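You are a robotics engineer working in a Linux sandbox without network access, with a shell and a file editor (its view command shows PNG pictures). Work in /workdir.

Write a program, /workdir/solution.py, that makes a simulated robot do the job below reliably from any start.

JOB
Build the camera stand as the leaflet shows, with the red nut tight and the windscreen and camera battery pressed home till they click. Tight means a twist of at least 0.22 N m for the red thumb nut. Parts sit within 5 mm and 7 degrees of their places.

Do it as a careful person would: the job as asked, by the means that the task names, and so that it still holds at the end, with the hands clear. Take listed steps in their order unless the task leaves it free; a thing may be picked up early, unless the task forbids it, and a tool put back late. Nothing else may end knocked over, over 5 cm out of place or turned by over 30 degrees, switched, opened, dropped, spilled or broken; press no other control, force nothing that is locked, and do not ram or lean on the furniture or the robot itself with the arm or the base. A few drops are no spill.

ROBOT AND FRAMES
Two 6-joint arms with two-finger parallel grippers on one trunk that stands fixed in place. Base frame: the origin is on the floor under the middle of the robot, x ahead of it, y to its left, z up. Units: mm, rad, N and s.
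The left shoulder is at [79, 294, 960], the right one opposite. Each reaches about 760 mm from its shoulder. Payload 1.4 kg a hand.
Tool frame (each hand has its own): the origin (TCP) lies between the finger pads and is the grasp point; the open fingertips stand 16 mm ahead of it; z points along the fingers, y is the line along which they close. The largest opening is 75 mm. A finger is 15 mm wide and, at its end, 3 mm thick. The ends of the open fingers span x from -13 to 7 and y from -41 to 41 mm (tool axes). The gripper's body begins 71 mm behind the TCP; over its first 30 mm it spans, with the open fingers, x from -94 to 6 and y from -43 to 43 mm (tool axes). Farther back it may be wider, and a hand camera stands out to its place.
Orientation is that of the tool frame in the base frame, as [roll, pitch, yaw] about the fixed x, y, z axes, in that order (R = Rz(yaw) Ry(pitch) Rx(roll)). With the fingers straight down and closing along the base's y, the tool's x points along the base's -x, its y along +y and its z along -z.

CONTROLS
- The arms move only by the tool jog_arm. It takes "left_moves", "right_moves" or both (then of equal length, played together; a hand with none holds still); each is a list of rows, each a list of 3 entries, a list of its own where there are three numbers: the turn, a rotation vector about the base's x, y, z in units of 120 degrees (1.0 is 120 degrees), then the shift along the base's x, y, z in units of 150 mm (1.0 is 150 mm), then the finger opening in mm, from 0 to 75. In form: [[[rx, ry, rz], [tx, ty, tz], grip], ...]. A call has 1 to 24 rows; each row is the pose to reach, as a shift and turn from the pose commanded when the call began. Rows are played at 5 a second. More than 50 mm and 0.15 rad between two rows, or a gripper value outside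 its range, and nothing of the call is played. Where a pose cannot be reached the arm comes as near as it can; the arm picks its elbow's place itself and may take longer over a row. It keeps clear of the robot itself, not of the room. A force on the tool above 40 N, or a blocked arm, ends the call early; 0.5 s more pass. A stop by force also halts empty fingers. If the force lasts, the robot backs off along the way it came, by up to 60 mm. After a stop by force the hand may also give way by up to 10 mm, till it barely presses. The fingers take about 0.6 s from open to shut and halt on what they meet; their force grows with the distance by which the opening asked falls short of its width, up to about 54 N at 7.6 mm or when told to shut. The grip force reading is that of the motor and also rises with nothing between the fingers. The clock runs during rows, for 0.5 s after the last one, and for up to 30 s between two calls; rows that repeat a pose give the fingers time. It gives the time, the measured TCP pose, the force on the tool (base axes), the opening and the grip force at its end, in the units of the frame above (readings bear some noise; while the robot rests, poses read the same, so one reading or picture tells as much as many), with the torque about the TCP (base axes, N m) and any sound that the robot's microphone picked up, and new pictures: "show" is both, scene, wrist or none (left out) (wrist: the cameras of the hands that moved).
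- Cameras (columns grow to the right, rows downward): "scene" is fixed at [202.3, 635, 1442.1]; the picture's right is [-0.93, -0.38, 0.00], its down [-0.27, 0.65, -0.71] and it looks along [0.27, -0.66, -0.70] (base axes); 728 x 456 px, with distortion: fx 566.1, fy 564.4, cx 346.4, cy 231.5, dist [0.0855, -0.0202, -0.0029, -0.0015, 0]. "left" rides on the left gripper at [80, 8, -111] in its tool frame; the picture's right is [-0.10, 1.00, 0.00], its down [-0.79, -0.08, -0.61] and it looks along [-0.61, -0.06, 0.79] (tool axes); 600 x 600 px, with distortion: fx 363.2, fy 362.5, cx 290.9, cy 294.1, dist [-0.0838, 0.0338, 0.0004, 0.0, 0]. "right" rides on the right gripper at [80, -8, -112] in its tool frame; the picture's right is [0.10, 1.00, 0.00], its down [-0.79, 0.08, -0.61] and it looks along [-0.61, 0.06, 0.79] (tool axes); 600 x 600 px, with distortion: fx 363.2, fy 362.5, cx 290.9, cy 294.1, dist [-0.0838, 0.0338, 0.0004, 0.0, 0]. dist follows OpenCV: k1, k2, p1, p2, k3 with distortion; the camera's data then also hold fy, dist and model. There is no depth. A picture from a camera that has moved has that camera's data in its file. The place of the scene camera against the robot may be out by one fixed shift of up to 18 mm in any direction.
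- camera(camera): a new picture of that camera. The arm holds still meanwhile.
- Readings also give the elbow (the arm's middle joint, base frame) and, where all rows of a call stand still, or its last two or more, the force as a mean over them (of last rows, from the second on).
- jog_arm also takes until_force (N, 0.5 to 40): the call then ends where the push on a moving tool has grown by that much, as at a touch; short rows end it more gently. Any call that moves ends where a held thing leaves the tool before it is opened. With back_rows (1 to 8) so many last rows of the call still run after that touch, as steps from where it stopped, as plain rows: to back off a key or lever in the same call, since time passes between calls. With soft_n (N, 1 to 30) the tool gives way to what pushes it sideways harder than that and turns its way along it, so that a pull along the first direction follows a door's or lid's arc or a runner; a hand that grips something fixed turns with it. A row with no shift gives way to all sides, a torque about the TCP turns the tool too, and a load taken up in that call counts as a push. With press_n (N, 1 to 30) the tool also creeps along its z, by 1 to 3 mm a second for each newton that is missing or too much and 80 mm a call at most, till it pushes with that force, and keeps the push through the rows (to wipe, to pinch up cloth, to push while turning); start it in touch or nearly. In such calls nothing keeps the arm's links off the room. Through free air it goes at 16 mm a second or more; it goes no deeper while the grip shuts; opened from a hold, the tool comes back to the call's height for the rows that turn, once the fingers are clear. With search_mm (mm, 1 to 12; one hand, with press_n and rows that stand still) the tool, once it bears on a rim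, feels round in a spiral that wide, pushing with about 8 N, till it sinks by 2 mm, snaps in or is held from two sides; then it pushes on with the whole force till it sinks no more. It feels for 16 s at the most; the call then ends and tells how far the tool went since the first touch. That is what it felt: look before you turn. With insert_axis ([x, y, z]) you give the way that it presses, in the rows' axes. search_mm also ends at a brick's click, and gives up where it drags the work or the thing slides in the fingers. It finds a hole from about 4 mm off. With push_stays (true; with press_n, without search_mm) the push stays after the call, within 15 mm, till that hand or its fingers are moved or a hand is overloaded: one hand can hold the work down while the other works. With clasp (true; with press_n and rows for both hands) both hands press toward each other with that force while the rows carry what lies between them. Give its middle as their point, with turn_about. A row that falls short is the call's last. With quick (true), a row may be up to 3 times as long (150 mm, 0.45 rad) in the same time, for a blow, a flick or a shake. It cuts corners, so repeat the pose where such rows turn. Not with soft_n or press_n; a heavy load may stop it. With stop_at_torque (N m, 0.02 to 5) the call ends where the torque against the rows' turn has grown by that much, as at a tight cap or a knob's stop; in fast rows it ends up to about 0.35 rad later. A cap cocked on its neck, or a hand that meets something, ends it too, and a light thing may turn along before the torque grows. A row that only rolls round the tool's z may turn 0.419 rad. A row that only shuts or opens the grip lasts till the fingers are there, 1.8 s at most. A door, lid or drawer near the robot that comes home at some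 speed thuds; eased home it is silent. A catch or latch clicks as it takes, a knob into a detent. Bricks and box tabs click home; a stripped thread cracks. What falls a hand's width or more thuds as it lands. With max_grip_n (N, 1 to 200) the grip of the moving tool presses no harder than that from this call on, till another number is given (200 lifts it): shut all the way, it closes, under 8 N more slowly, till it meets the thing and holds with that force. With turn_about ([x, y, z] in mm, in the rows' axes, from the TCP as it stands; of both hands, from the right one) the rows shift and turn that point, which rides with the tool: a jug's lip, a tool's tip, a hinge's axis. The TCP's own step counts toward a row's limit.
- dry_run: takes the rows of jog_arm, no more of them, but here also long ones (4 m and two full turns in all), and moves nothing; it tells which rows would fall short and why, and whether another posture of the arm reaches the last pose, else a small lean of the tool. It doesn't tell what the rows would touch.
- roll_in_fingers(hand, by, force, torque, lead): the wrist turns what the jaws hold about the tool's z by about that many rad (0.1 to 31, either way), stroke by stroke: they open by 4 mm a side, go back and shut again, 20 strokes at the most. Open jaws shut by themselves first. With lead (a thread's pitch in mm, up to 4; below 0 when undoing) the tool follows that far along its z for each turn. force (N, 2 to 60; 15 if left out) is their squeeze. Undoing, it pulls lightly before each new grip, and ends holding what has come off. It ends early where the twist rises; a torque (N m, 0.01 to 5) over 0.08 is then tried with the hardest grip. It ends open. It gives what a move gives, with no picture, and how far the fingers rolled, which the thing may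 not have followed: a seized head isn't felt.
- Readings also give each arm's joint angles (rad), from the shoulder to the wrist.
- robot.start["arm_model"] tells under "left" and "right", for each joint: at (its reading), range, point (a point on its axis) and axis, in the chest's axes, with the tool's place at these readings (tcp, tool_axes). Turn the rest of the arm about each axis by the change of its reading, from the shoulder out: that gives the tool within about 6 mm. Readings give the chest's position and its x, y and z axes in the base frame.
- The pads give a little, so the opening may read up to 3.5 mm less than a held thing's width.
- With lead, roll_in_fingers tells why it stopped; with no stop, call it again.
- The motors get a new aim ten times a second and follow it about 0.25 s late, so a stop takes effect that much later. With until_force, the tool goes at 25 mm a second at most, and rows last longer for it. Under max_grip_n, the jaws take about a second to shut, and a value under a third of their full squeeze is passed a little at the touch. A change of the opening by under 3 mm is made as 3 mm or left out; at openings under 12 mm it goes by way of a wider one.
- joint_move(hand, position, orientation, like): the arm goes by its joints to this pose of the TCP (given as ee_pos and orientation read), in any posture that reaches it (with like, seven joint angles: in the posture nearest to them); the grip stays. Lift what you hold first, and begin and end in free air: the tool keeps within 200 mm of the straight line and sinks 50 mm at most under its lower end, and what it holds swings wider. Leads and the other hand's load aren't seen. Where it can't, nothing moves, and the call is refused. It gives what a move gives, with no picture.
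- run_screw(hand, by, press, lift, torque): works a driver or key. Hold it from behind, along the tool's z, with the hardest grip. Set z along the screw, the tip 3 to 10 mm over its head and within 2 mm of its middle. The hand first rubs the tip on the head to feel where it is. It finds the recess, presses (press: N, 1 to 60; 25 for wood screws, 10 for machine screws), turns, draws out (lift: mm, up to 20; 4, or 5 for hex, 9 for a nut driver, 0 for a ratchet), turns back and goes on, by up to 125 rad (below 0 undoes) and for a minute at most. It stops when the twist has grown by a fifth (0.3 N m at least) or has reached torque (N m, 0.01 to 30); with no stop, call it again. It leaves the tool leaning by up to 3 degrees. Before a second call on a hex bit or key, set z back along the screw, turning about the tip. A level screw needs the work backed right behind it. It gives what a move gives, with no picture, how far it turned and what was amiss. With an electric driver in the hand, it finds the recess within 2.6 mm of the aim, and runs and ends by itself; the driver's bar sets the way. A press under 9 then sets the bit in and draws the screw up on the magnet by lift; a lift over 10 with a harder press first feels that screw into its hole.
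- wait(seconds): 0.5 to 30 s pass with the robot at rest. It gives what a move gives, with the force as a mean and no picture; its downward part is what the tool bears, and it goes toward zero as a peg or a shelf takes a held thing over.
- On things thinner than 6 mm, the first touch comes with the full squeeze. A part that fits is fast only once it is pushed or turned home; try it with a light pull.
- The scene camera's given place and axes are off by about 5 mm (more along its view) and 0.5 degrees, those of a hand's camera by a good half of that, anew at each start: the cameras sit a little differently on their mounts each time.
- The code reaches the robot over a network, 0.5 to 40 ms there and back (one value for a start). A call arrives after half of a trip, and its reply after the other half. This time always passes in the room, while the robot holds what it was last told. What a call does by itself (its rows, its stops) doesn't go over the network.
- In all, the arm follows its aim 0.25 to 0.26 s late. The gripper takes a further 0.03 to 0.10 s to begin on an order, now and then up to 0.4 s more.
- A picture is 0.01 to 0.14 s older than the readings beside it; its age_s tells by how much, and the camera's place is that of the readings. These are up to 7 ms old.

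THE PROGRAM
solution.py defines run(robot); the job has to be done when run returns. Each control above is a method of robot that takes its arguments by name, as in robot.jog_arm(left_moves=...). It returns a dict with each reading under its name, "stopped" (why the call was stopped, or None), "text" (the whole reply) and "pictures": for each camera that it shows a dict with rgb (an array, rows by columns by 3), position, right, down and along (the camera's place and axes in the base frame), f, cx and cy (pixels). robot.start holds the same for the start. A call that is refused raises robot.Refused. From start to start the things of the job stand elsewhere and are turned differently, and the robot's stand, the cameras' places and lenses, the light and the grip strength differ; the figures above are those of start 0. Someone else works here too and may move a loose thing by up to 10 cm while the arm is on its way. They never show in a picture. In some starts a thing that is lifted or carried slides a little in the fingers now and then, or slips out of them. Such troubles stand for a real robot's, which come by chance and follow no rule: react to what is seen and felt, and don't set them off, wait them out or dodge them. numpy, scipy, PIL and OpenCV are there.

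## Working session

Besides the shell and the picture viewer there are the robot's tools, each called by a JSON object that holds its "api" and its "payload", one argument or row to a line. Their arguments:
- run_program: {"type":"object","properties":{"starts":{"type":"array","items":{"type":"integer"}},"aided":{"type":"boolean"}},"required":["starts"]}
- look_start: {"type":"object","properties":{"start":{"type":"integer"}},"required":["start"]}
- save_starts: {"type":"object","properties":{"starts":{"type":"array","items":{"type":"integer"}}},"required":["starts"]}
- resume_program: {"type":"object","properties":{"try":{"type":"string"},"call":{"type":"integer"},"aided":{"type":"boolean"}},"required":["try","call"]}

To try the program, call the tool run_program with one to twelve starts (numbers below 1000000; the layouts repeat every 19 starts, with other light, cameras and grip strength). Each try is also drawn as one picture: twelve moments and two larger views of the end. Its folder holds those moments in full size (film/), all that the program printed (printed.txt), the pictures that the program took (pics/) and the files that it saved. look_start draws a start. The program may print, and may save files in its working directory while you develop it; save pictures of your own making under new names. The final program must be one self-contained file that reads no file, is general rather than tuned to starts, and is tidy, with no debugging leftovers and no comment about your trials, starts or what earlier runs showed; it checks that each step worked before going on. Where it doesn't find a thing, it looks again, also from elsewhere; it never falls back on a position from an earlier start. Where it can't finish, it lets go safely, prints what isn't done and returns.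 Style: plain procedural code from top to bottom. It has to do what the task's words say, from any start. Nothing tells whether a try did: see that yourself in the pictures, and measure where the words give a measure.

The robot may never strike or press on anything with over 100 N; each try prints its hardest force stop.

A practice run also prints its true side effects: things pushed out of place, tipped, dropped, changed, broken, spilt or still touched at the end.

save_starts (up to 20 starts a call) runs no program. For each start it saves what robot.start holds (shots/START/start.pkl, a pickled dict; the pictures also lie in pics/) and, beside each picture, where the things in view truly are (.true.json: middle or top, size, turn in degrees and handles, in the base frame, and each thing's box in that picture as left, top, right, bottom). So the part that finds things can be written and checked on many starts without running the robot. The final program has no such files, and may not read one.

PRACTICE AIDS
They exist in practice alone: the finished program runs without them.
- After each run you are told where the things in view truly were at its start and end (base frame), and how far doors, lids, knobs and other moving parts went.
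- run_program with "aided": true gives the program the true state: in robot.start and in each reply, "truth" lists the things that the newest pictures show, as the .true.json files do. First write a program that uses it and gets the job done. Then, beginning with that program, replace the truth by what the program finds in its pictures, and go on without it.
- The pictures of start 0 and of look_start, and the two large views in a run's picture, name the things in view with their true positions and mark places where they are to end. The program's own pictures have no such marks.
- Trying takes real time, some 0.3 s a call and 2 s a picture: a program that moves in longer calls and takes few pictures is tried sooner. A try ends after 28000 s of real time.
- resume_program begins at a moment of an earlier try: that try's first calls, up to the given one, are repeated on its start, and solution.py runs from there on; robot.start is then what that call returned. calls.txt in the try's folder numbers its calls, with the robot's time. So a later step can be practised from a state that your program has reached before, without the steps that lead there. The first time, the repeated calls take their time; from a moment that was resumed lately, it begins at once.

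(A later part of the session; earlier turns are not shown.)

```bash
cd /workdir && ls && wc -l src/*.py && cat lg
```

```text
ba.py
d1.py
data.py
dev.py
e1.py
e2.py
e3.py
ed.py
explib.py
k1.py
k2.py
k3.py
k4.py
k5.py
k6.py
kin.py
lay.py
lg
lib.py
mk.py
models0.py
mont.py
om.py
p1.py
p2.py
p3.py
pics
r1.py
r2.py
runs
s1.py
shots
solution.py
src
start0
sv.py
t1.py
t2.py
t3.py
t4.py
t5.py
t6.py
t7.py
tmp
vis.py
vw.py
x1.py
x2.py
x3.py
   212 src/a_geometry.py
   196 src/b_models.py
    58 src/c_arm.py
   152 src/d_vision.py
   107 src/e_hands.py
   216 src/f_motion.py
   156 src/g_looking.py
   271 src/h_finding.py
   225 src/i_grasps.py
   196 src/j_handling.py
   250 src/k_fitting.py
   126 src/z_run.py
  2165 total
#!/bin/bash
# lg RUN [pattern] : short log
for d in /workdir/runs/$1*/; do echo "== $(basename $d)"; grep -E "${2:-TROUBLE|DONE|END|hunt|hand_over|set_down|put_aside|shake|press_home|Error|heard}" $d/log.txt | cut -c1-${W:-170}; done
```

```bash
cd /workdir && cat src/a_geometry.py src/b_models.py
```

```text
"""Builds the camera stand of the leaflet with two arms and their hand cameras.

All planning is done in the kit frame: its origin lies on the kit board under the middle of the
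stand plate, x points to the sockets and z up. Poses are 4 x 4 matrices, lengths are in mm.
"""
from copy import copy
from functools import cache
from itertools import product
from types import SimpleNamespace

import cv2
import numpy as np
from scipy.linalg import block_diag
from scipy.spatial.transform import Rotation

HANDS = ("left", "right")
OTHER = {"left": "right", "right": "left"}
SIDE = {"left": 1, "right": -1}
X, Y, Z = np.eye(3)


class Trouble(Exception):
    """A step did not go as it should."""


# ---------------------------------------------------------------- poses

def frame(p=(0, 0, 0), R=None):
    T = np.eye(4)
    T[:3, 3] = p
    if R is not None:
        T[:3, :3] = R
    return T


def inv(T):
    return np.linalg.inv(T)


def carry(T, points):
    return np.asarray(points, float) @ T[:3, :3].T + T[:3, 3]


def turn(rotvec):
    return cv2.Rodrigues(np.asarray(rotvec, float))[0]


def rotvec(T):
    return Rotation.from_matrix(T[:3, :3]).as_rotvec()


def spin(axis, degrees):
    return frame(R=turn(np.radians(degrees) * np.asarray(axis, float)))


def unit(v):
    return v / np.maximum(np.linalg.norm(v, axis=-1, keepdims=True), 1e-12)


def nudge(T, step):
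    """T after a shift and a turn along its own axes."""
    return T @ frame(step[:3], turn(step[3:6]))


def gap(A, B):
    """The step that nudges A to B."""
    D = inv(A) @ B
    return np.r_[D[:3, 3], rotvec(D)]


def shove(T, step):
    """T after a shift and a turn about its origin along the outer axes."""
    return frame(T[:3, 3] + step[:3], turn(step[3:6]) @ T[:3, :3])


def apart(A, B):
    """The step that shoves A to B."""
    return np.r_[B[:3, 3] - A[:3, 3], rotvec(B[:3, :3] @ A[:3, :3].T)]


def raised(T, height):
    return frame(height * Z) @ T


def size(step):
    """Length in mm and angle in degrees of a step."""
    return np.linalg.norm(step[:3]), np.degrees(np.linalg.norm(step[3:6]))


# ---------------------------------------------------------------- shapes made of convex pieces

def ring(radius, sides, z, at=(0, 0)):
    a = (np.arange(sides) + 0.5) * 2 * np.pi / sides
    return np.c_[at[0] + radius * np.cos(a), at[1] + radius * np.sin(a), np.full(sides, z)]


def rect(x0, x1, y0, y1, z):
    return np.array([[x0, y0, z], [x1, y0, z], [x1, y1, z], [x0, y1, z]], float)


def square(hx, hy, z, at=(0, 0)):
    return rect(at[0] - hx, at[0] + hx, at[1] - hy, at[1] + hy, z)


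def upright(x, hy, z0, z1):
    return np.array([[x, -hy, z0], [x, hy, z0], [x, hy, z1], [x, -hy, z1]], float)


def prism(low, high):
    """A convex solid between two outlines. An edge is its two ends and its two faces' normals."""
    low2, high2, n = np.roll(low, -1, 0), np.roll(high, -1, 0), len(low)
    caps = [np.cross(o[1] - o[0], o[2] - o[0]) for o in (low, high)]
    normals = unit(np.vstack([np.cross(high2 - low, high - low2)] + caps))
    on = np.vstack([(low + low2 + high + high2) / 4, low[0], high[0]])
    normals *= np.sign(((on - (low.mean(0) + high.mean(0)) / 2) * normals).sum(1))[:, None]
    walls = normals[:-2]
    edges = np.concatenate([np.stack([low, low2, walls, np.tile(normals[-2], (n, 1))], 1),
                            np.stack([high, high2, walls, np.tile(normals[-1], (n, 1))], 1),
                            np.stack([low, high, walls, np.roll(walls, 1, 0)], 1)])
    return dict(edges=edges, planes=np.c_[normals, (on * normals).sum(1)], low=low, high=high)


def box(x0, x1, y0, y1, z0, z1):
    return prism(rect(x0, x1, y0, y1, z0), rect(x0, x1, y0, y1, z1))


def block(hx, hy, z0, z1, at=(0, 0)):
    return prism(square(hx, hy, z0, at), square(hx, hy, z1, at))


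def drum(radius, z0, z1, at=(0, 0), sides=20):
    return prism(ring(radius, sides, z0, at), ring(radius, sides, z1, at))


def mark(outline, normal):
    """An outline drawn on a face."""
    normals = np.tile(np.asarray(normal, float), (len(outline), 1))
    return dict(edges=np.stack([outline, np.roll(outline, -1, 0), normals, normals], 1))


def mouth(rim, throat):
    """The two outlines of a chamfered hole."""
    slope = -prism(throat, rim)["planes"][:-2, :3]
    out = np.tile(unit(rim.mean(0) - throat.mean(0)), (len(rim), 1))
    return dict(sunk=True, edges=np.concatenate([np.stack([rim, np.roll(rim, -1, 0), out, out], 1),
                                                 np.stack([throat, np.roll(throat, -1, 0), out, slope], 1)]))


def solid(pieces):
    """The pieces' bounding planes, for tests of distance and sight."""
    pieces = [p for p in pieces if "planes" in p]
    corners = np.vstack([np.vstack([p["low"], p["high"]]) for p in pieces])
    middle = (corners.min(0) + corners.max(0)) / 2
    return SimpleNamespace(planes=np.vstack([p["planes"] for p in pieces]), corners=corners, middle=middle,
                           pieces=pieces, first=np.cumsum([0] + [len(p["planes"]) for p in pieces[:-1]]),
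                           radius=np.linalg.norm(corners - middle, axis=1).max())


def distance(S, points):
    """How far the points lie outside a solid (below 0 inside; a little short near corners)."""
    return np.maximum.reduceat(S.planes[:, :3] @ points.T - S.planes[:, 3:], S.first).min(0)


def skin(pieces, step):
    """Points spread over the pieces' surfaces."""
    points = []
    for p in (p for p in pieces if "planes" in p):
        low, high = p["low"], p["high"]
        count = np.ceil(np.linalg.norm(np.roll(low, -1, 0) - low, axis=1) / step).astype(int)
        loops = [np.vstack([np.linspace(a, b, k, endpoint=False) for a, b, k in zip(o, np.roll(o, -1, 0), count)])
                 for o in (low, high)]
        points += list(np.linspace(*loops, int(np.linalg.norm(high[0] - low[0]) / step) + 2))
        for loop in loops:
            points += list(np.linspace(loop.mean(0), loop, int(np.linalg.norm(loop[0] - loop.mean(0)) / step) + 1,
                                       endpoint=False))
    points = np.vstack(points)
    return points[np.unique(np.round(points / (0.6 * step)), axis=0, return_index=True)[1]]


def shape(pieces, step=1.5):
    """A solid with points along the edges that a camera can see."""
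    S = solid(pieces)
    edges = np.concatenate([p["edges"] for p in pieces])
    piece = np.concatenate([np.full(len(p["edges"]), i) for i, p in enumerate(pieces)])
    drawn = np.array(["planes" not in p for p in pieces])[piece]
    steps = np.array([p.get("step", step) for p in pieces])[piece]
    count = np.maximum(1, np.round(np.linalg.norm(edges[:, 1] - edges[:, 0], axis=1) / steps)).astype(int)
    i = np.repeat(np.arange(len(edges)), count)
    along = edges[i, 1] - edges[i, 0]
    P = edges[i, 0] + np.concatenate([(np.arange(c) + 0.5) / c for c in count])[:, None] * along
    across = np.cross(unit(along), edges[i, 2])
    filled = sum((distance(S, P + 0.2 * (np.cos(a) * edges[i, 2] + np.sin(a) * across)) < 0).astype(int)
                 for a in (np.arange(16) + 0.5) * np.pi / 8)
    keep = drawn[i] | ((filled != 8) & (filled < 16))
    i = i[keep]
    S.P, S.tangent, S.N1, S.N2 = P[keep], unit(along[keep]), edges[i, 2], edges[i, 3]
    S.drawn, S.piece = drawn[i], piece[i]
    S.sunk = np.array(["sunk" in p for p in pieces])[S.piece]
    S.sharp = S.drawn | ((S.N1 * S.N2).sum(1) < 0.75)
    S.pieces = pieces
    return S


def hidden(S, points, eye, grow):
    """Which points the solid, grown by so much, hides from the eye."""
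    normals, offsets = S.planes[:, :3], S.planes[:, 3:] + grow
    a = normals @ points.T - offsets
    b = normals @ eye[:, None] - offsets - a
    t = -a / np.where(np.abs(b) < 1e-9, 1e-9, b)
    enter = np.maximum.reduceat(np.where(b < 0, t, 0), S.first)
    leave = np.minimum.reduceat(np.where(b >= 0, t, 1), S.first)
    return (np.maximum(enter, 0) < np.minimum(leave, 1)).any(0)


# ---------------------------------------------------------------- the gripper

def finger(side):
    """A finger of the shut gripper: its tip, its middle and its root."""
    cuts = [rect(x0, x1, side * y0, side * y1, z) for z, x0, x1, y0, y1 in (
        (15.7, -6.3, 5.6, 0.2, 2.9), (-11.6, -29.1, 6.1, 0.6, 7.5), (-50.3, -48.6, 6.4, 4.4, 23.2))]
    return [prism(cuts[1], cuts[0]), prism(cuts[2], cuts[1]), box(-94, 7, side * 2, side * 28, -71, -52)]


def moved(pieces, T):
    return [prism(carry(T, p["low"]), carry(T, p["high"])) for p in pieces]


def limb(a, b, radius):
    z = unit(b - a)
    x = unit(np.cross(z, [0.3, 0.5, 0.8]))
    return moved([drum(radius, -radius / 2, np.linalg.norm(b - a) + radius / 2, sides=8)],
                 frame(a, np.c_[x, np.cross(z, x), z]))[0]


FINGERS = {side: finger(side) for side in (1, -1)}
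PALM = [box(-94, 7, -48, 48, -104, -62), drum(42, -166, -104, (-44, 0), 10), box(0, 75, -14, 14, -140, -120),
        *moved([block(17, 24, -27, 3)], frame((80, 0, -111)) @ spin(Y, -37.7))]
FINGER_SKIN = {side: np.vstack([skin(f[:1], 5), skin(f[1:2], 10), skin(f[2:], 20)]) for side, f in FINGERS.items()}
PALM_SKIN = skin(PALM, 22)
WIDEST = 75.0


@cache
def gripper(opening, bare=False):
    """The gripper; bare, it is as much of it as its own camera can see."""
    return solid(PALM[:1 if bare else None] + [
        p for side, f in FINGERS.items() for p in moved(f, frame(side * opening / 2 * Y))])


OUTERMOST = gripper(0).corners


def gripper_skin(opening):
    return np.vstack([PALM_SKIN] + [points + side * opening / 2 * Y for side, points in FINGER_SKIN.items()])


# ---------------------------------------------------------------- the kit and what stands round it

def painted(piece, colour, step=1.5):
    return dict(piece, colour=colour, step=step)


def socket(half, bore, z0, z1, at):
    return [painted(block(half, half, z0, z1, at), "dark"),
            mouth(square(bore + 2, bore + 2, z1, at), square(bore, bore, z1 - 2, at))]


PLATE_TOP, TABLE_TOP = 7.0, -5.0
LAMP_SOCKET, POST_SOCKET, MIC_SOCKET = (62.3, 76.1), (62.3, 0), (62.3, -76.2)
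BOARD, PLATE, GREEN = (-160, 180, -310, 310), (-85, 85, -105, 105), (-78.2, 34.7, -92.4, 92.4)
KIT = shape([
    painted(mark(rect(*GREEN, PLATE_TOP), Z), "green", 3),
    painted(box(*BOARD, TABLE_TOP, 0), None, 8),
    painted(box(*PLATE, 0, PLATE_TOP), "dark", 4),
    *socket(8.8, 4.2, PLATE_TOP, 33.3, LAMP_SOCKET),
    *socket(16.8, 10.3, PLATE_TOP, 43.3, POST_SOCKET),
    painted(drum(12.95, PLATE_TOP, 33.4, MIC_SOCKET), "dark"),
    mouth(ring(10.2, 20, 33.4, MIC_SOCKET), ring(8.1, 20, 31.3, MIC_SOCKET)),
    painted(block(17.8, 17.8, 0, 25.5, (105, 175)), "dark", 2.5),
    painted(block(11.9, 11.9, 0, 25.6, (105, -180)), "dark", 2.5),
    painted(drum(13.9, 0, 25, (120, -270)), "dark", 2.5),
    painted(block(7.9, 31.9, 0, 15.8, (30, -255)), "dark", 2.5),
    painted(block(19, 19, 0, 22.6, (-90, -165)), "dark", 2.5),
    painted(block(9.5, 16.5, 0, 10, (-90, -250)), "dark", 2.5)])
FIXTURES = [solid([p]) for p in KIT.pieces[3:] if "planes" in p]
LEAFLET = solid([prism(rect(193, 420, -260, 260, TABLE_TOP), rect(385, 420, -260, 260, 268))])
TRAY_AREA = (185, 400, 225, 530)
TRAY = solid([box(*TRAY_AREA, TABLE_TOP, 45)])


def within(area, points, grow=0.0):
    x, y = points[..., 0], points[..., 1]
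    return (x > area[0] - grow) & (x < area[1] + grow) & (y > area[2] - grow) & (y < area[3] + grow)


def level_grid(area, step, height):
    return np.stack(np.meshgrid(np.arange(area[0], area[1], step), np.arange(area[2], area[3], step), float(height)),
                    -1)[:, :, 0]


def ground(points, grow=0.0):
    """Height of the plate, the board or the table under the points."""
    return np.where(within(PLATE, points, grow), PLATE_TOP, np.where(within(BOARD, points, grow), 0, TABLE_TOP))


# ---------------------------------------------------------------- the parts, each as it stands in the stand

def lamp_pieces():
    head = [box(-4.7, 11, -30.8, 30.8, 64.5, 103.7), box(-12, -4.7, -30.8, 30.8, 64.5, 67)]
    for s in (1, -1):
        head += [box(-12, -4.7, s * 27.7, s * 30.8, 67, 104), box(-12, -8.8, s * 24, s * 27.7, 67, 104)]
    return [painted(p, "dark") for p in head] + [
        painted(block(4, 4, 0, 64.5), "silver"), painted(mark(upright(-4.7, 26.5, 68.7, 101), -X), "light")]


def arm_pieces():
    pieces = [box(-54, 16, -16, 16, 0, 14.6), block(26, 26, 0, 14.6, (-80, 0))]
    for a, b in ((1, 1), (1, -1), (-1, 1), (-1, -1)):
        pieces += [box(-80 + a * 20.7, -80 + a * 23.2, b * 13.5, b * 23.2, 14.6, 20.8),
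                   box(-80 + a * 13.5, -80 + a * 20.7, b * 20.7, b * 23.2, 14.6, 20.8)]
    holes = [mark(outline, normal) for z, normal in ((14.6, Z), (0, -Z))
             for outline in (square(6.1, 6.1, z), ring(13.4, 24, z, (-80, 0)))]
    return [painted(p, "blue") for p in pieces] + holes


def part(pieces, colour, turns, rests, grips, **more):
    """A part looks the same after each of its turns, and can lie with any of its rests' sides down.

    A grip is a point between the fingertips, the axis along which they close, the width there and a cost.
    """
    S = shape(pieces)
    S.colour, S.turns, S.grips, S.skin = colour, turns, grips, skin(pieces, 4)
    S.rests = [lying(S, down) for down in rests]
    core = solid([p for p in pieces if p.get("colour") == colour])
    S.core, sides = core.middle, np.ptp(core.corners, axis=0)
    S.twins = [frame(S.core, R) @ frame(-S.core) for R in Rotation.create_group("O").as_matrix()
               if np.abs(np.abs(R @ sides) / sides - 1).max() < 0.15]
    vars(S).update(round=len(turns) > 8, firm=len(rests), holder=None, telltale=X, squeeze=200, give=0, slack=0,
                   rim=more["depth"], push=8, clicks=False, hollow=False, play=(3.5, 5.5))
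    vars(S).update(more)
    return S


def lying(S, down):
    """The pose of a part that lies with this side down and its middle over the origin."""
    down = unit(np.asarray(down, float))
    T = frame(R=Rotation.align_vectors([-Z], [down])[0].as_matrix())
    return frame(-carry(T, S.middle) * [1, 1, 0] - carry(T, S.corners)[:, 2].min() * Z) @ T


def about_z(count):
    return [spin(Z, 360 * k / count) for k in range(count)]


def flat_turns(height):
    over = frame(height * Z) @ spin(X, 180)
    return about_z(2) + [T @ over for T in about_z(2)]


PARTS = {
    "lamp": part(
        lamp_pieces(), "dark", about_z(1), (-X, X, Y, -Y, Z),
        [((0, 0, 84), Y, 62, 0), ((0, 0, 94), Y, 62, 0.3), ((-0.5, 23, 84), X, 23, 1), ((-0.5, -23, 84), X, 23, 1),
         ((3.1, 0, 92), X, 15.7, 0.6), ((3, 19, 84), Z, 39.5, 0.8), ((3, -19, 84), Z, 39.5, 0.8),
         ((0, 0, 45), Y, 8, 0.6), ((0, 0, 45), X, 8, 0.6), ((0, 0, 22), Y, 8, 1.2), ((0, 0, 22), X, 8, 1.2)],
        holder=(105, -180, 0, 26), base="kit", seat=frame((*LAMP_SOCKET, PLATE_TOP)), depth=26.3),
    "diffuser": part(
        [painted(block(1.5, 27.5, 0, 51), "white")], "white", flat_turns(51), (X,),
        [((0, y, z), X, 3, 0.3 + abs(y) / 60) for y in (-17, 0, 17) for z in (42, 9)]
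        + [((0, 0, z), Y, 55, 0.5) for z in (44, 25.5, 7)],
        holder=(30, -255, 0, 16), base="lamp", seat=frame((-6.75, 0, 67)), depth=37, slack=12, squeeze=20, firm=0),
    "microphone": part(
        [painted(drum(8, 0, 88), "silver")], "silver", about_z(24), (X,),
        [((0, 0, z), Y, 16, cost) for z, cost in ((58, 0), (74, 0.3), (35, 0.3), (14, 0.8))],
        holder=(120, -270, 0, 25), base="kit", seat=frame((*MIC_SOCKET, PLATE_TOP)), depth=26.4),
    "windscreen": part(
        [painted(drum(15, 0, 38, sides=24), "orange")], "orange", about_z(24), (X, -Z, Z),
        [((0, 0, 22), Y, 30, 0), ((0, 0, 30), Y, 30, 0.5), ((0, 0, 9), Y, 30, 0.8), ((-5, 0, 19), Z, 38, 1.2)],
        base="microphone", seat=frame((0, 0, 65)), depth=23, slack=2, squeeze=8, give=6, telltale=Z, clicks=True,
        hollow=True),
    "post": part(
        [painted(p, "silver") for p in (block(10, 10, 0, 160.3), block(6, 6, 160.3, 173), drum(2.85, 173, 188, sides=12))],
        "silver", about_z(4), (X,),
        [((0, 0, z), Y, 20, cost) for z, cost in ((95, 0), (120, 0.2), (145, 0.5), (70, 0.2), (35, 0.8))],
        holder=(105, 175, 0, 26), base="kit", seat=frame((*POST_SOCKET, PLATE_TOP)), depth=36.3),
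    "arm": part(
        arm_pieces(), "blue", about_z(1), (-Z, Z, (-0.1, 1, 0), (-0.1, -1, 0)),
        [((x, 0, 9), Y, 32, cost) for x, cost in ((-15, 0), (-33, 0.2), (3, 0.3))]
        + [((-80, 0, 9), Y, 52, 1.2), ((-25, 0, 7.3), Z, 14.6, 1)],
        base="post", seat=frame((0, 0, 160.3)), depth=28, rim=12.7, play=(7.5, 8)),
    "nut": part(
        [painted(drum(16.6, 8, 22), "red"), painted(drum(8.8, 0, 8, sides=16), "dark")],
        "red", about_z(24), (-Z, Z, X),
        [((0, 0, 15), X, 33, 0), ((0, 0, 13), Z, 22, 1)],
        base="post", seat=frame((0, 0, 174.8)), depth=13.2, slack=5.5, play=(8.5, 8)),
    "camera": part(
        [painted(block(20, 20, 22, 58), "dark"), painted(drum(12, 0, 22), "dark"),
         mouth(square(7.4, 14.4, 58), square(5.9, 12.9, 56.5)), painted(mark(upright(-20, 16.3, 30.5, 54.2), -X), "light")],
        "dark", about_z(1), (-Z, Z, X, -X, Y, -Y),
        [((0, 0, 40), Y, 40, 0), ((0, 0, 40), X, 40, 0.1), ((0, 0, 48), Y, 40, 0.4), ((0, 0, 48), X, 40, 0.5),
         ((0, 0, 10), Y, 24, 1), ((0, 0, 10), X, 24, 1)],
        holder=(-90, -165, 2, 23), base="arm", seat=frame((-80, 0, -7.2)), depth=22),
    "battery": part(
        [painted(block(5.5, 12.5, 0, 33), "yellow")], "yellow", flat_turns(33), (X, Y, Z),
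        [((x, 0, z), Y, 25, 0.2 * abs(x) / 4 + (z > 25) * 0.3) for x in (-4, 0, 4) for z in (22, 27)]
        + [((4, 0, 16.5), Z, 33, 0.6), ((0, 0, 24), X, 11, 0.2)],
        base="camera", seat=frame((0, 0, 39)), depth=19, slack=2, push=28, clicks=True),
}
```

```bash
cd /workdir && cat src/c_arm.py src/d_vision.py src/e_hands.py
```

```text
# ---------------------------------------------------------------- the arms' kinematics

LOWEST = np.array([-2.583, -1.535, 0.035, -1.535, 0.035, -2.059])
HIGHEST = np.array([3.019, 2.059, 3.054, 1.535, 3.106, 2.059])
UPPER_ARM, FOREARM, FOREARM_BEND, WRIST_LINK, WRIST_MOTOR = 264.0, 252.24, 0.24017, 73.9, 44.0
WRIST_IN_TOOL = np.array([-44.0, 0, -166.35])
STIFFNESS = np.array([400, 400, 400, 12, 12, 12]) * 1000.0


def forward(hand, q):
    """Tool poses in the base frame for rows of joint angles, and the places of the arm's joints."""
    q, side = np.atleast_2d(q), SIDE[hand]
    heading = -side * q[:, 0]
    out = np.c_[np.cos(heading), np.sin(heading), 0 * heading]
    left = np.cross(Z, out)
    pitch = np.cumsum(q[:, 1:4], 1) - [0, FOREARM_BEND, 0]
    links = np.sin(pitch).T[:, :, None] * out + np.cos(pitch).T[:, :, None] * Z
    shoulder = np.array([60, 300 * side, 960]) + 20 * out
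    elbow = shoulder + UPPER_ARM * links[0]
    bend = elbow + FOREARM * links[1]
    wrist = bend + WRIST_LINK * links[2]
    axis = np.cross(left, links[2])
    z = np.sin(q[:, 4:5]) * links[2] - side * np.cos(q[:, 4:5]) * left
    x = np.cos(q[:, 5:6]) * axis - side * np.sin(q[:, 5:6]) * np.cross(z, axis)
    T = np.tile(np.eye(4), (len(q), 1, 1))
    T[:, :3, :3] = np.stack([x, np.cross(z, x), z], 2)
    T[:, :3, 3] = wrist - T[:, :3, :3] @ WRIST_IN_TOOL
    return T, np.stack([shoulder, elbow, bend, wrist, wrist - WRIST_MOTOR * axis], 1)


def backward(hand, T):
    """Joint angles for a stack of tool poses in the base frame; out of reach, the elbow's is below 0."""
    T, side = np.reshape(T, (-1, 4, 4)), SIDE[hand]
    x, z = T[:, :3, 0], T[:, :3, 2]
    wrist = T[:, :3, 3] + T[:, :3, :3] @ WRIST_IN_TOOL - [60, 300 * side, 960]
    heading = np.arctan2(wrist[:, 1], wrist[:, 0])
    out = np.c_[np.cos(heading), np.sin(heading), 0 * heading]
    left = np.cross(Z, out)
    last = np.arctan2((z * out).sum(1), z[:, 2]) % (2 * np.pi)
    ahead = (wrist * out).sum(1) - 20 - WRIST_LINK * np.sin(last)
    above = wrist[:, 2] - WRIST_LINK * np.cos(last)
    cosine = (ahead ** 2 + above ** 2 - UPPER_ARM ** 2 - FOREARM ** 2) / (2 * UPPER_ARM * FOREARM)
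    knee = np.arccos(np.clip(cosine, -1, 1))
    lift = np.arctan2(ahead, above) - np.arctan2(FOREARM * np.sin(knee), UPPER_ARM + FOREARM * np.cos(knee))
    axis = np.cos(last)[:, None] * out - np.sin(last)[:, None] * Z
    return np.c_[-side * heading, lift, np.where(cosine < 1, knee + FOREARM_BEND, 1 - cosine),
                 last - lift - knee - FOREARM_BEND, np.arccos(np.clip(-side * (z * left).sum(1), -1, 1)),
                 np.arctan2(-side * (x * np.cross(z, axis)).sum(1), (x * axis).sum(1))]


def leeway(q):
    """How far (rad) each posture is from the ends of the joints' ranges and from a stretched elbow."""
    room = np.minimum(q - LOWEST, HIGHEST - q)
    room[:, 2] = np.minimum(room[:, 2], (q[:, 2] - FOREARM_BEND - 0.25) / 3)
    room[:, 4] -= 0.25
    return room.min(1)


# ---------------------------------------------------------------- pictures

def view(picture, hand):
    rgb = picture["rgb"].astype(np.float32)
    u, _, v = np.linalg.svd(np.c_[picture["right"], picture["down"], picture["along"]])
    return SimpleNamespace(
        hand=hand, given=frame(picture["position"], u @ v), rgb=cv2.GaussianBlur(rgb, (0, 0), 0.8),
        tone=cv2.GaussianBlur(16 * np.sqrt(rgb + 8), (0, 0), 0.6), dist=np.array(picture["dist"], float),
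        lens=np.array([[picture["f"], 0, picture["cx"]], [0, picture["fy"], picture["cy"]], [0, 0, 1]]),
        robot=[], maps={})


def project(V, points):
    """Pixels of points given in the camera's frame."""
    x, y = (points[..., k] / np.maximum(points[..., 2], 1) for k in (0, 1))
    r = np.minimum(x * x + y * y, 2.5)
    k1, k2, p1, p2 = V.dist[:4]
    scale = 1 + k1 * r + k2 * r * r
    return np.stack([V.lens[0, 0] * (x * scale + 2 * p1 * x * y + p2 * (r + 2 * x * x)) + V.lens[0, 2],
                     V.lens[1, 1] * (y * scale + p1 * (r + 2 * y * y) + 2 * p2 * x * y) + V.lens[1, 2]], -1)


def lens_pose(V):
    return V.tool @ V.mount


def pixels(V, points):
    return project(V, carry(inv(lens_pose(V)), points))


def on_level(V, places, height):
    """Where the rays through these pixels meet a level plane."""
    T = lens_pose(V)
    xy = cv2.undistortPoints(np.asarray(places, float).reshape(-1, 1, 2), V.lens, V.dist).reshape(-1, 2)
    rays = np.c_[xy, np.ones(len(xy))] @ T[:3, :3].T
    return T[:3, 3] + rays * ((height - T[2, 3]) / np.minimum(rays[:, 2], -1e-3))[:, None]


def sample(image, places):
    flat = places.reshape(-1, 2).astype(np.float32)
    padded = np.vstack([flat, np.zeros((1024 - len(flat) % 1024, 2), np.float32)]).reshape(-1, 1024, 2)
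    values = cv2.remap(image, padded, None, cv2.INTER_LINEAR, borderMode=cv2.BORDER_REPLICATE)
    return values.reshape((-1,) + image.shape[2:])[:len(flat)].reshape(places.shape[:-1] + image.shape[2:])


def in_sight(V, points, blockers):
    """Which points lie in the picture with none of the blockers, each a solid, a pose and a growth, in the way."""
    T = lens_pose(V)
    seen = carry(inv(T), points)
    places = project(V, seen)
    clear = (seen[:, 2] > 25) & (places > 3).all(1) & (places < np.array(V.rgb.shape[1::-1]) - 4).all(1)
    rays = unit(points - T[:3, 3])
    for S, pose, grow in blockers:
        middle = carry(pose, S.middle) - T[:3, 3]
        near = clear & (middle @ middle - np.maximum(rays @ middle, 0) ** 2 < (S.radius + grow + 1) ** 2)
        if near.any():
            back = inv(pose)
            clear[near] = ~hidden(S, carry(back, points[near]), carry(back, T[:3, 3]), grow)
    return clear


def edges_in_sight(V, S, pose, blockers):
    eye = carry(inv(pose), lens_pose(V)[:3, 3])
    toward = unit(eye - S.P)
    a, b = (toward * S.N1).sum(1), (toward * S.N2).sum(1)
    i = np.flatnonzero((((a > 0) != (b > 0)) & ~S.drawn) | (S.sharp & (a > 0.05) & (b > 0.05)))
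    lifted = S.P[i] + np.where(S.sunk[i, None], 7, 0) * toward[i]
    return i[in_sight(V, carry(pose, lifted), [(S, pose, -0.25)] + blockers)]


# ---------------------------------------------------------------- fitting edges

def body(S, pose, hand=None, spread=None, pivot=None):
    """A shape at a pose in the kit frame, or in a hand's tool frame.

    With a spread it may be fitted: by about so many mm and degrees along and about the pivot's axes.
    """
    return SimpleNamespace(shape=S, pose=pose, hand=hand, spread=spread, rivals=[],
                           pivot=frame(carry(pose, S.middle)) if pivot is None else pivot)


def find_edges(V, points, tangents, reach):
    """For model edge points in the camera's frame, the picture's strongest edges across them."""
    places = project(V, points)
    along = unit(project(V, points + 0.5 * tangents) - places)
    across = np.c_[-along[:, 1], along[:, 0]]
    steps = np.arange(-reach - 2, reach + 3.0)
    lines = places[:, None] + steps[:, None] * across[:, None]
    profile = sum(sample(V.tone, lines + k * along[:, None]) for k in (-1.5, 0, 1.5)) / 3
    slope = np.sqrt(((profile[:, 2:] - profile[:, :-2]) ** 2).mean(-1)) / 2
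    a, b, c = slope[:, :-2], slope[:, 1:-1], slope[:, 2:]
    offsets = steps[2:-2] + np.clip(0.5 * (a - c) / np.minimum(a - 2 * b + c, -1e-6), -0.5, 0.5)
    pull = np.stack([((project(V, points + 0.01 * e) - places) * across).sum(1) / 0.01 for e in np.eye(3)], 1)
    return offsets, np.where((b > a) & (b >= c) & (b > 1.5), np.minimum(b, 12), 0), pull


def settle(views, bodies, sigmas, others=(), start=np.zeros(6)):
    """Moves the views' hands and the free bodies till the bodies' edges lie on those in the pictures.

    Each body is told how many of its edge points were in sight, how many were met, and how far it went.
    """
    free = [b for b in bodies if b.spread is not None]
    slot = {id(item): slice(6 * k, 6 * k + 6) for k, item in enumerate(list(views) + free)}
    prior = block_diag(*[inv(V.doubt) for V in views],
                       *[np.diag(np.r_[b.spread[:3], np.radians(b.spread[3:])] ** -2.0) for b in free])
    x, first = np.zeros(len(prior)), {id(V): V.tool for V in views} | {id(b): b.pose for b in free}
    holder = {V.hand: V for V in views}
    x[:6], views[0].tool = start, nudge(views[0].tool, start)

    def parent(b):
        return holder[b.hand].tool if b.hand else np.eye(4)

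    for turn_number, sigma in enumerate(sigmas):
        if turn_number % 3 == 0:
            sights = [(V, b, edges_in_sight(V, b.shape, parent(b) @ b.pose, [
                (o.shape, parent(o) @ o.pose, 0.0 if o.shape is KIT else 0.7) for o in [*bodies, *others] if o is not b
            ] + [(o.shape, V.tool @ o.pose if o.hand else o.pose, 1.0) for o in V.robot]))
                for V in views for b in bodies]
        H, g = prior.copy(), -prior @ x
        for b in bodies:
            b.seen = b.met = 0
        for V, b, i in sights:
            if len(i) < 3:
                continue
            to_lens = inv(lens_pose(V)) @ parent(b)
            points = carry(to_lens @ b.pose, b.shape.P[i])
            offsets, peaks, pull = find_edges(V, points, b.shape.tangent[i] @ (to_lens @ b.pose)[:3, :3].T,
                                              int(2.5 * sigma) + 1)
            votes = peaks * np.exp(-offsets ** 2 / (2 * sigma ** 2))
            best = np.arange(len(i)), votes.argmax(1)
            weight = votes[best] / (votes.sum(1) + 1.5)
            b.seen += len(i)
            b.met += np.count_nonzero((np.abs(offsets[best]) < 1.2) & (weight > 0.25))
            J = np.zeros((len(i), len(x)))
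            for item, F, sign in ((V, inv(V.mount), -1), (holder.get(b.hand), to_lens, 1), (b, to_lens @ b.pivot, 1)):
                if id(item) in slot:
                    local = pull @ F[:3, :3]
                    J[:, slot[id(item)]] += sign * np.c_[local, np.cross(carry(inv(F), points), local)]
            weighted = J.T * (0.2 * weight / sigma ** 2)
            H, g = H + weighted @ J, g + weighted @ offsets[best]
        x = x + np.linalg.solve(H, g)
        for V in views:
            V.tool = nudge(first[id(V)], x[slot[id(V)]])
        for b in free:
            b.pose = nudge(b.pivot, x[slot[id(b)]]) @ inv(b.pivot) @ first[id(b)]
    doubt = inv(H)
    for item in [*views, *free]:
        item.went, item.left = x[slot[id(item)]], doubt[slot[id(item)], slot[id(item)]]
    for b in bodies:
        b.share = b.met / max(b.seen, 1)


# ---------------------------------------------------------------- where the hands truly are

# An arm's errors: offsets of its joints, their sag, the kit's place against the arm, and the joints' play.
OFFSETS, SAG, STAND, PLAY = slice(0, 6), slice(6, 12), slice(12, 18), slice(18, 24)
USUAL_ERRORS = np.r_[np.zeros(6), np.radians([0, 0.55, 0.15, 0.45, 0, 0]), np.zeros(12)]
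ERROR_SIZES = np.r_[np.radians([1, 1.2, 1.2, 2.5, 2.5, 2.5]), np.radians([0.01, 0.3, 0.3, 0.4, 0.3, 0.1]),
                    12, 12, 7, np.radians([0.3, 0.3, 2]), np.radians([0.05, 0.08, 0.08, 0.15, 0.15, 0.15])]
BACKLASH = np.radians(0.09)
PICTURE_ERROR = np.diag(np.r_[0.25, 0.25, 0.25, np.radians([0.05, 0.05, 0.05])] ** 2)


def new_hand(name, reading):
    hand = SimpleNamespace(name=name, errors=USUAL_ERRORS, doubt=np.diag(ERROR_SIZES ** 2), kit=None, mount=None,
                           white=None, grip=WIDEST, load=None, held_width=0, leans=False, shunned=[])
    take_reading(hand, reading)
    hand.aim, hand.q_seen = hand.read, hand.q
    return hand


def take_reading(hand, reading):
    hand.read = frame(reading[hand.name + "_ee_pos"],
                      Rotation.from_euler("xyz", reading[hand.name + "_orientation"]).as_matrix())
    hand.q = backward(hand.name, hand.read)[0]
    hand.width = max(reading[hand.name + "_width"], 0)
    hand.force = np.array(reading.get(hand.name + "_mean force", reading[hand.name + "_wrist_force"]))
    hand.torque = np.array(reading[hand.name + "_wrist_torque"])


def play_left(hand, q):
    """The share of the joints' play, as last seen, that still holds at these angles."""
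    return np.exp(-np.abs(q - hand.q_seen) / 0.25)


def joint_errors(hand, q, errors):
    T, joints = forward(hand.name, q)
    lever = (T @ [-40, 0, -110, 1])[:, None, :3] - joints[:, [0, 0, 1, 2, 3, 3]]
    left = np.cross(Z, unit(joints[:, 0] - [60, 300 * SIDE[hand.name], 960]))
    axes = np.stack([0 * left, left, left, left, np.cross(left, unit(joints[:, 3] - joints[:, 2])), T[:, :3, 2]], 1)
    moments = (np.cross(Z, lever) * axes).sum(2) / [1, 400, 300, 150, 100, 10]
    return errors[..., OFFSETS] + errors[..., SAG] * moments + errors[..., PLAY] * play_left(hand, q)


def kit_pose(hand):
    """The kit frame in the base frame, as this arm finds it."""
    return nudge(hand.kit, hand.errors[STAND])


def posture(hand):
    return hand.q + joint_errors(hand, hand.q, hand.errors)[0]


def tool_pose(hand):
    return inv(kit_pose(hand)) @ forward(hand.name, posture(hand))[0][0]


def postures_for(hand, poses):
    return backward(hand.name, kit_pose(hand) @ poses)


def readings_for(hand, q):
    """The poses that are read when the arm truly has these postures."""
    first = q - joint_errors(hand, q, hand.errors)
    return forward(hand.name, q - joint_errors(hand, first, hand.errors))[0]


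def expect(hand, V):
    """Gives a new view the pose that the arm's known errors lead one to expect, and its doubt."""
    keep = np.ones(24)
    keep[PLAY] = play_left(hand, hand.q)
    hand.errors, hand.q_seen = hand.errors * keep, hand.q
    hand.doubt = hand.doubt * np.outer(keep, keep) + np.diag((1 - keep ** 2) * ERROR_SIZES ** 2)
    trials = hand.errors + 1e-3 * np.diag(ERROR_SIZES)
    q = np.tile(hand.q, (24, 1))
    poses = forward(hand.name, q + joint_errors(hand, q, trials))[0]
    V.tool, V.mount = tool_pose(hand), hand.mount
    slopes = np.array([gap(V.tool, inv(nudge(hand.kit, e[STAND])) @ T) for e, T in zip(trials, poses)]).T
    slopes /= 1e-3 * ERROR_SIZES
    V.doubt = slopes @ hand.doubt @ slopes.T + np.outer(slopes[:, 0], slopes[:, 0]) * BACKLASH ** 2 + PICTURE_ERROR
    V.gain = hand.doubt @ slopes.T @ inv(V.doubt)


def learn(hand, V):
    """Takes what a fitted view shows into the arm's errors."""
    hand.errors = hand.errors + V.gain @ V.went
    hand.doubt = hand.doubt - V.gain @ (V.doubt - V.left) @ V.gain.T
    V.doubt = V.left


def fit_mount(hand, V):
    """Finds where the camera sits on its hand from the outlines of the fingers."""
    V.tool, V.mount = inv(hand.read) @ V.given, np.eye(4)
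    V.doubt = np.diag([2.5] * 3 + [0.004] * 3) ** 2
    fingers = [body(shape(f[:2]), frame(side * hand.width / 2 * Y)) for side, f in FINGERS.items()]
    for b in fingers:
        b.shape.sharp[:] = False
        b.shape.N1[b.shape.P[:, 2] < -45] = b.shape.N2[b.shape.P[:, 2] < -45] = 0
    best = None
    for shift in (0 * X, 3 * X, -3 * X, 3 * Y, -3 * Y):
        trial = copy(V)
        trial.tool = nudge(V.tool, np.r_[shift, 0, 0, 0])
        settle([trial], fingers, (5, 4, 3, 2, 1.5, 1, 1, 0.7, 0.7))
        share = np.mean([b.share for b in fingers])
        if best is None or share > best[0] + 0.03:
            best = share, trial.tool
    return best
```

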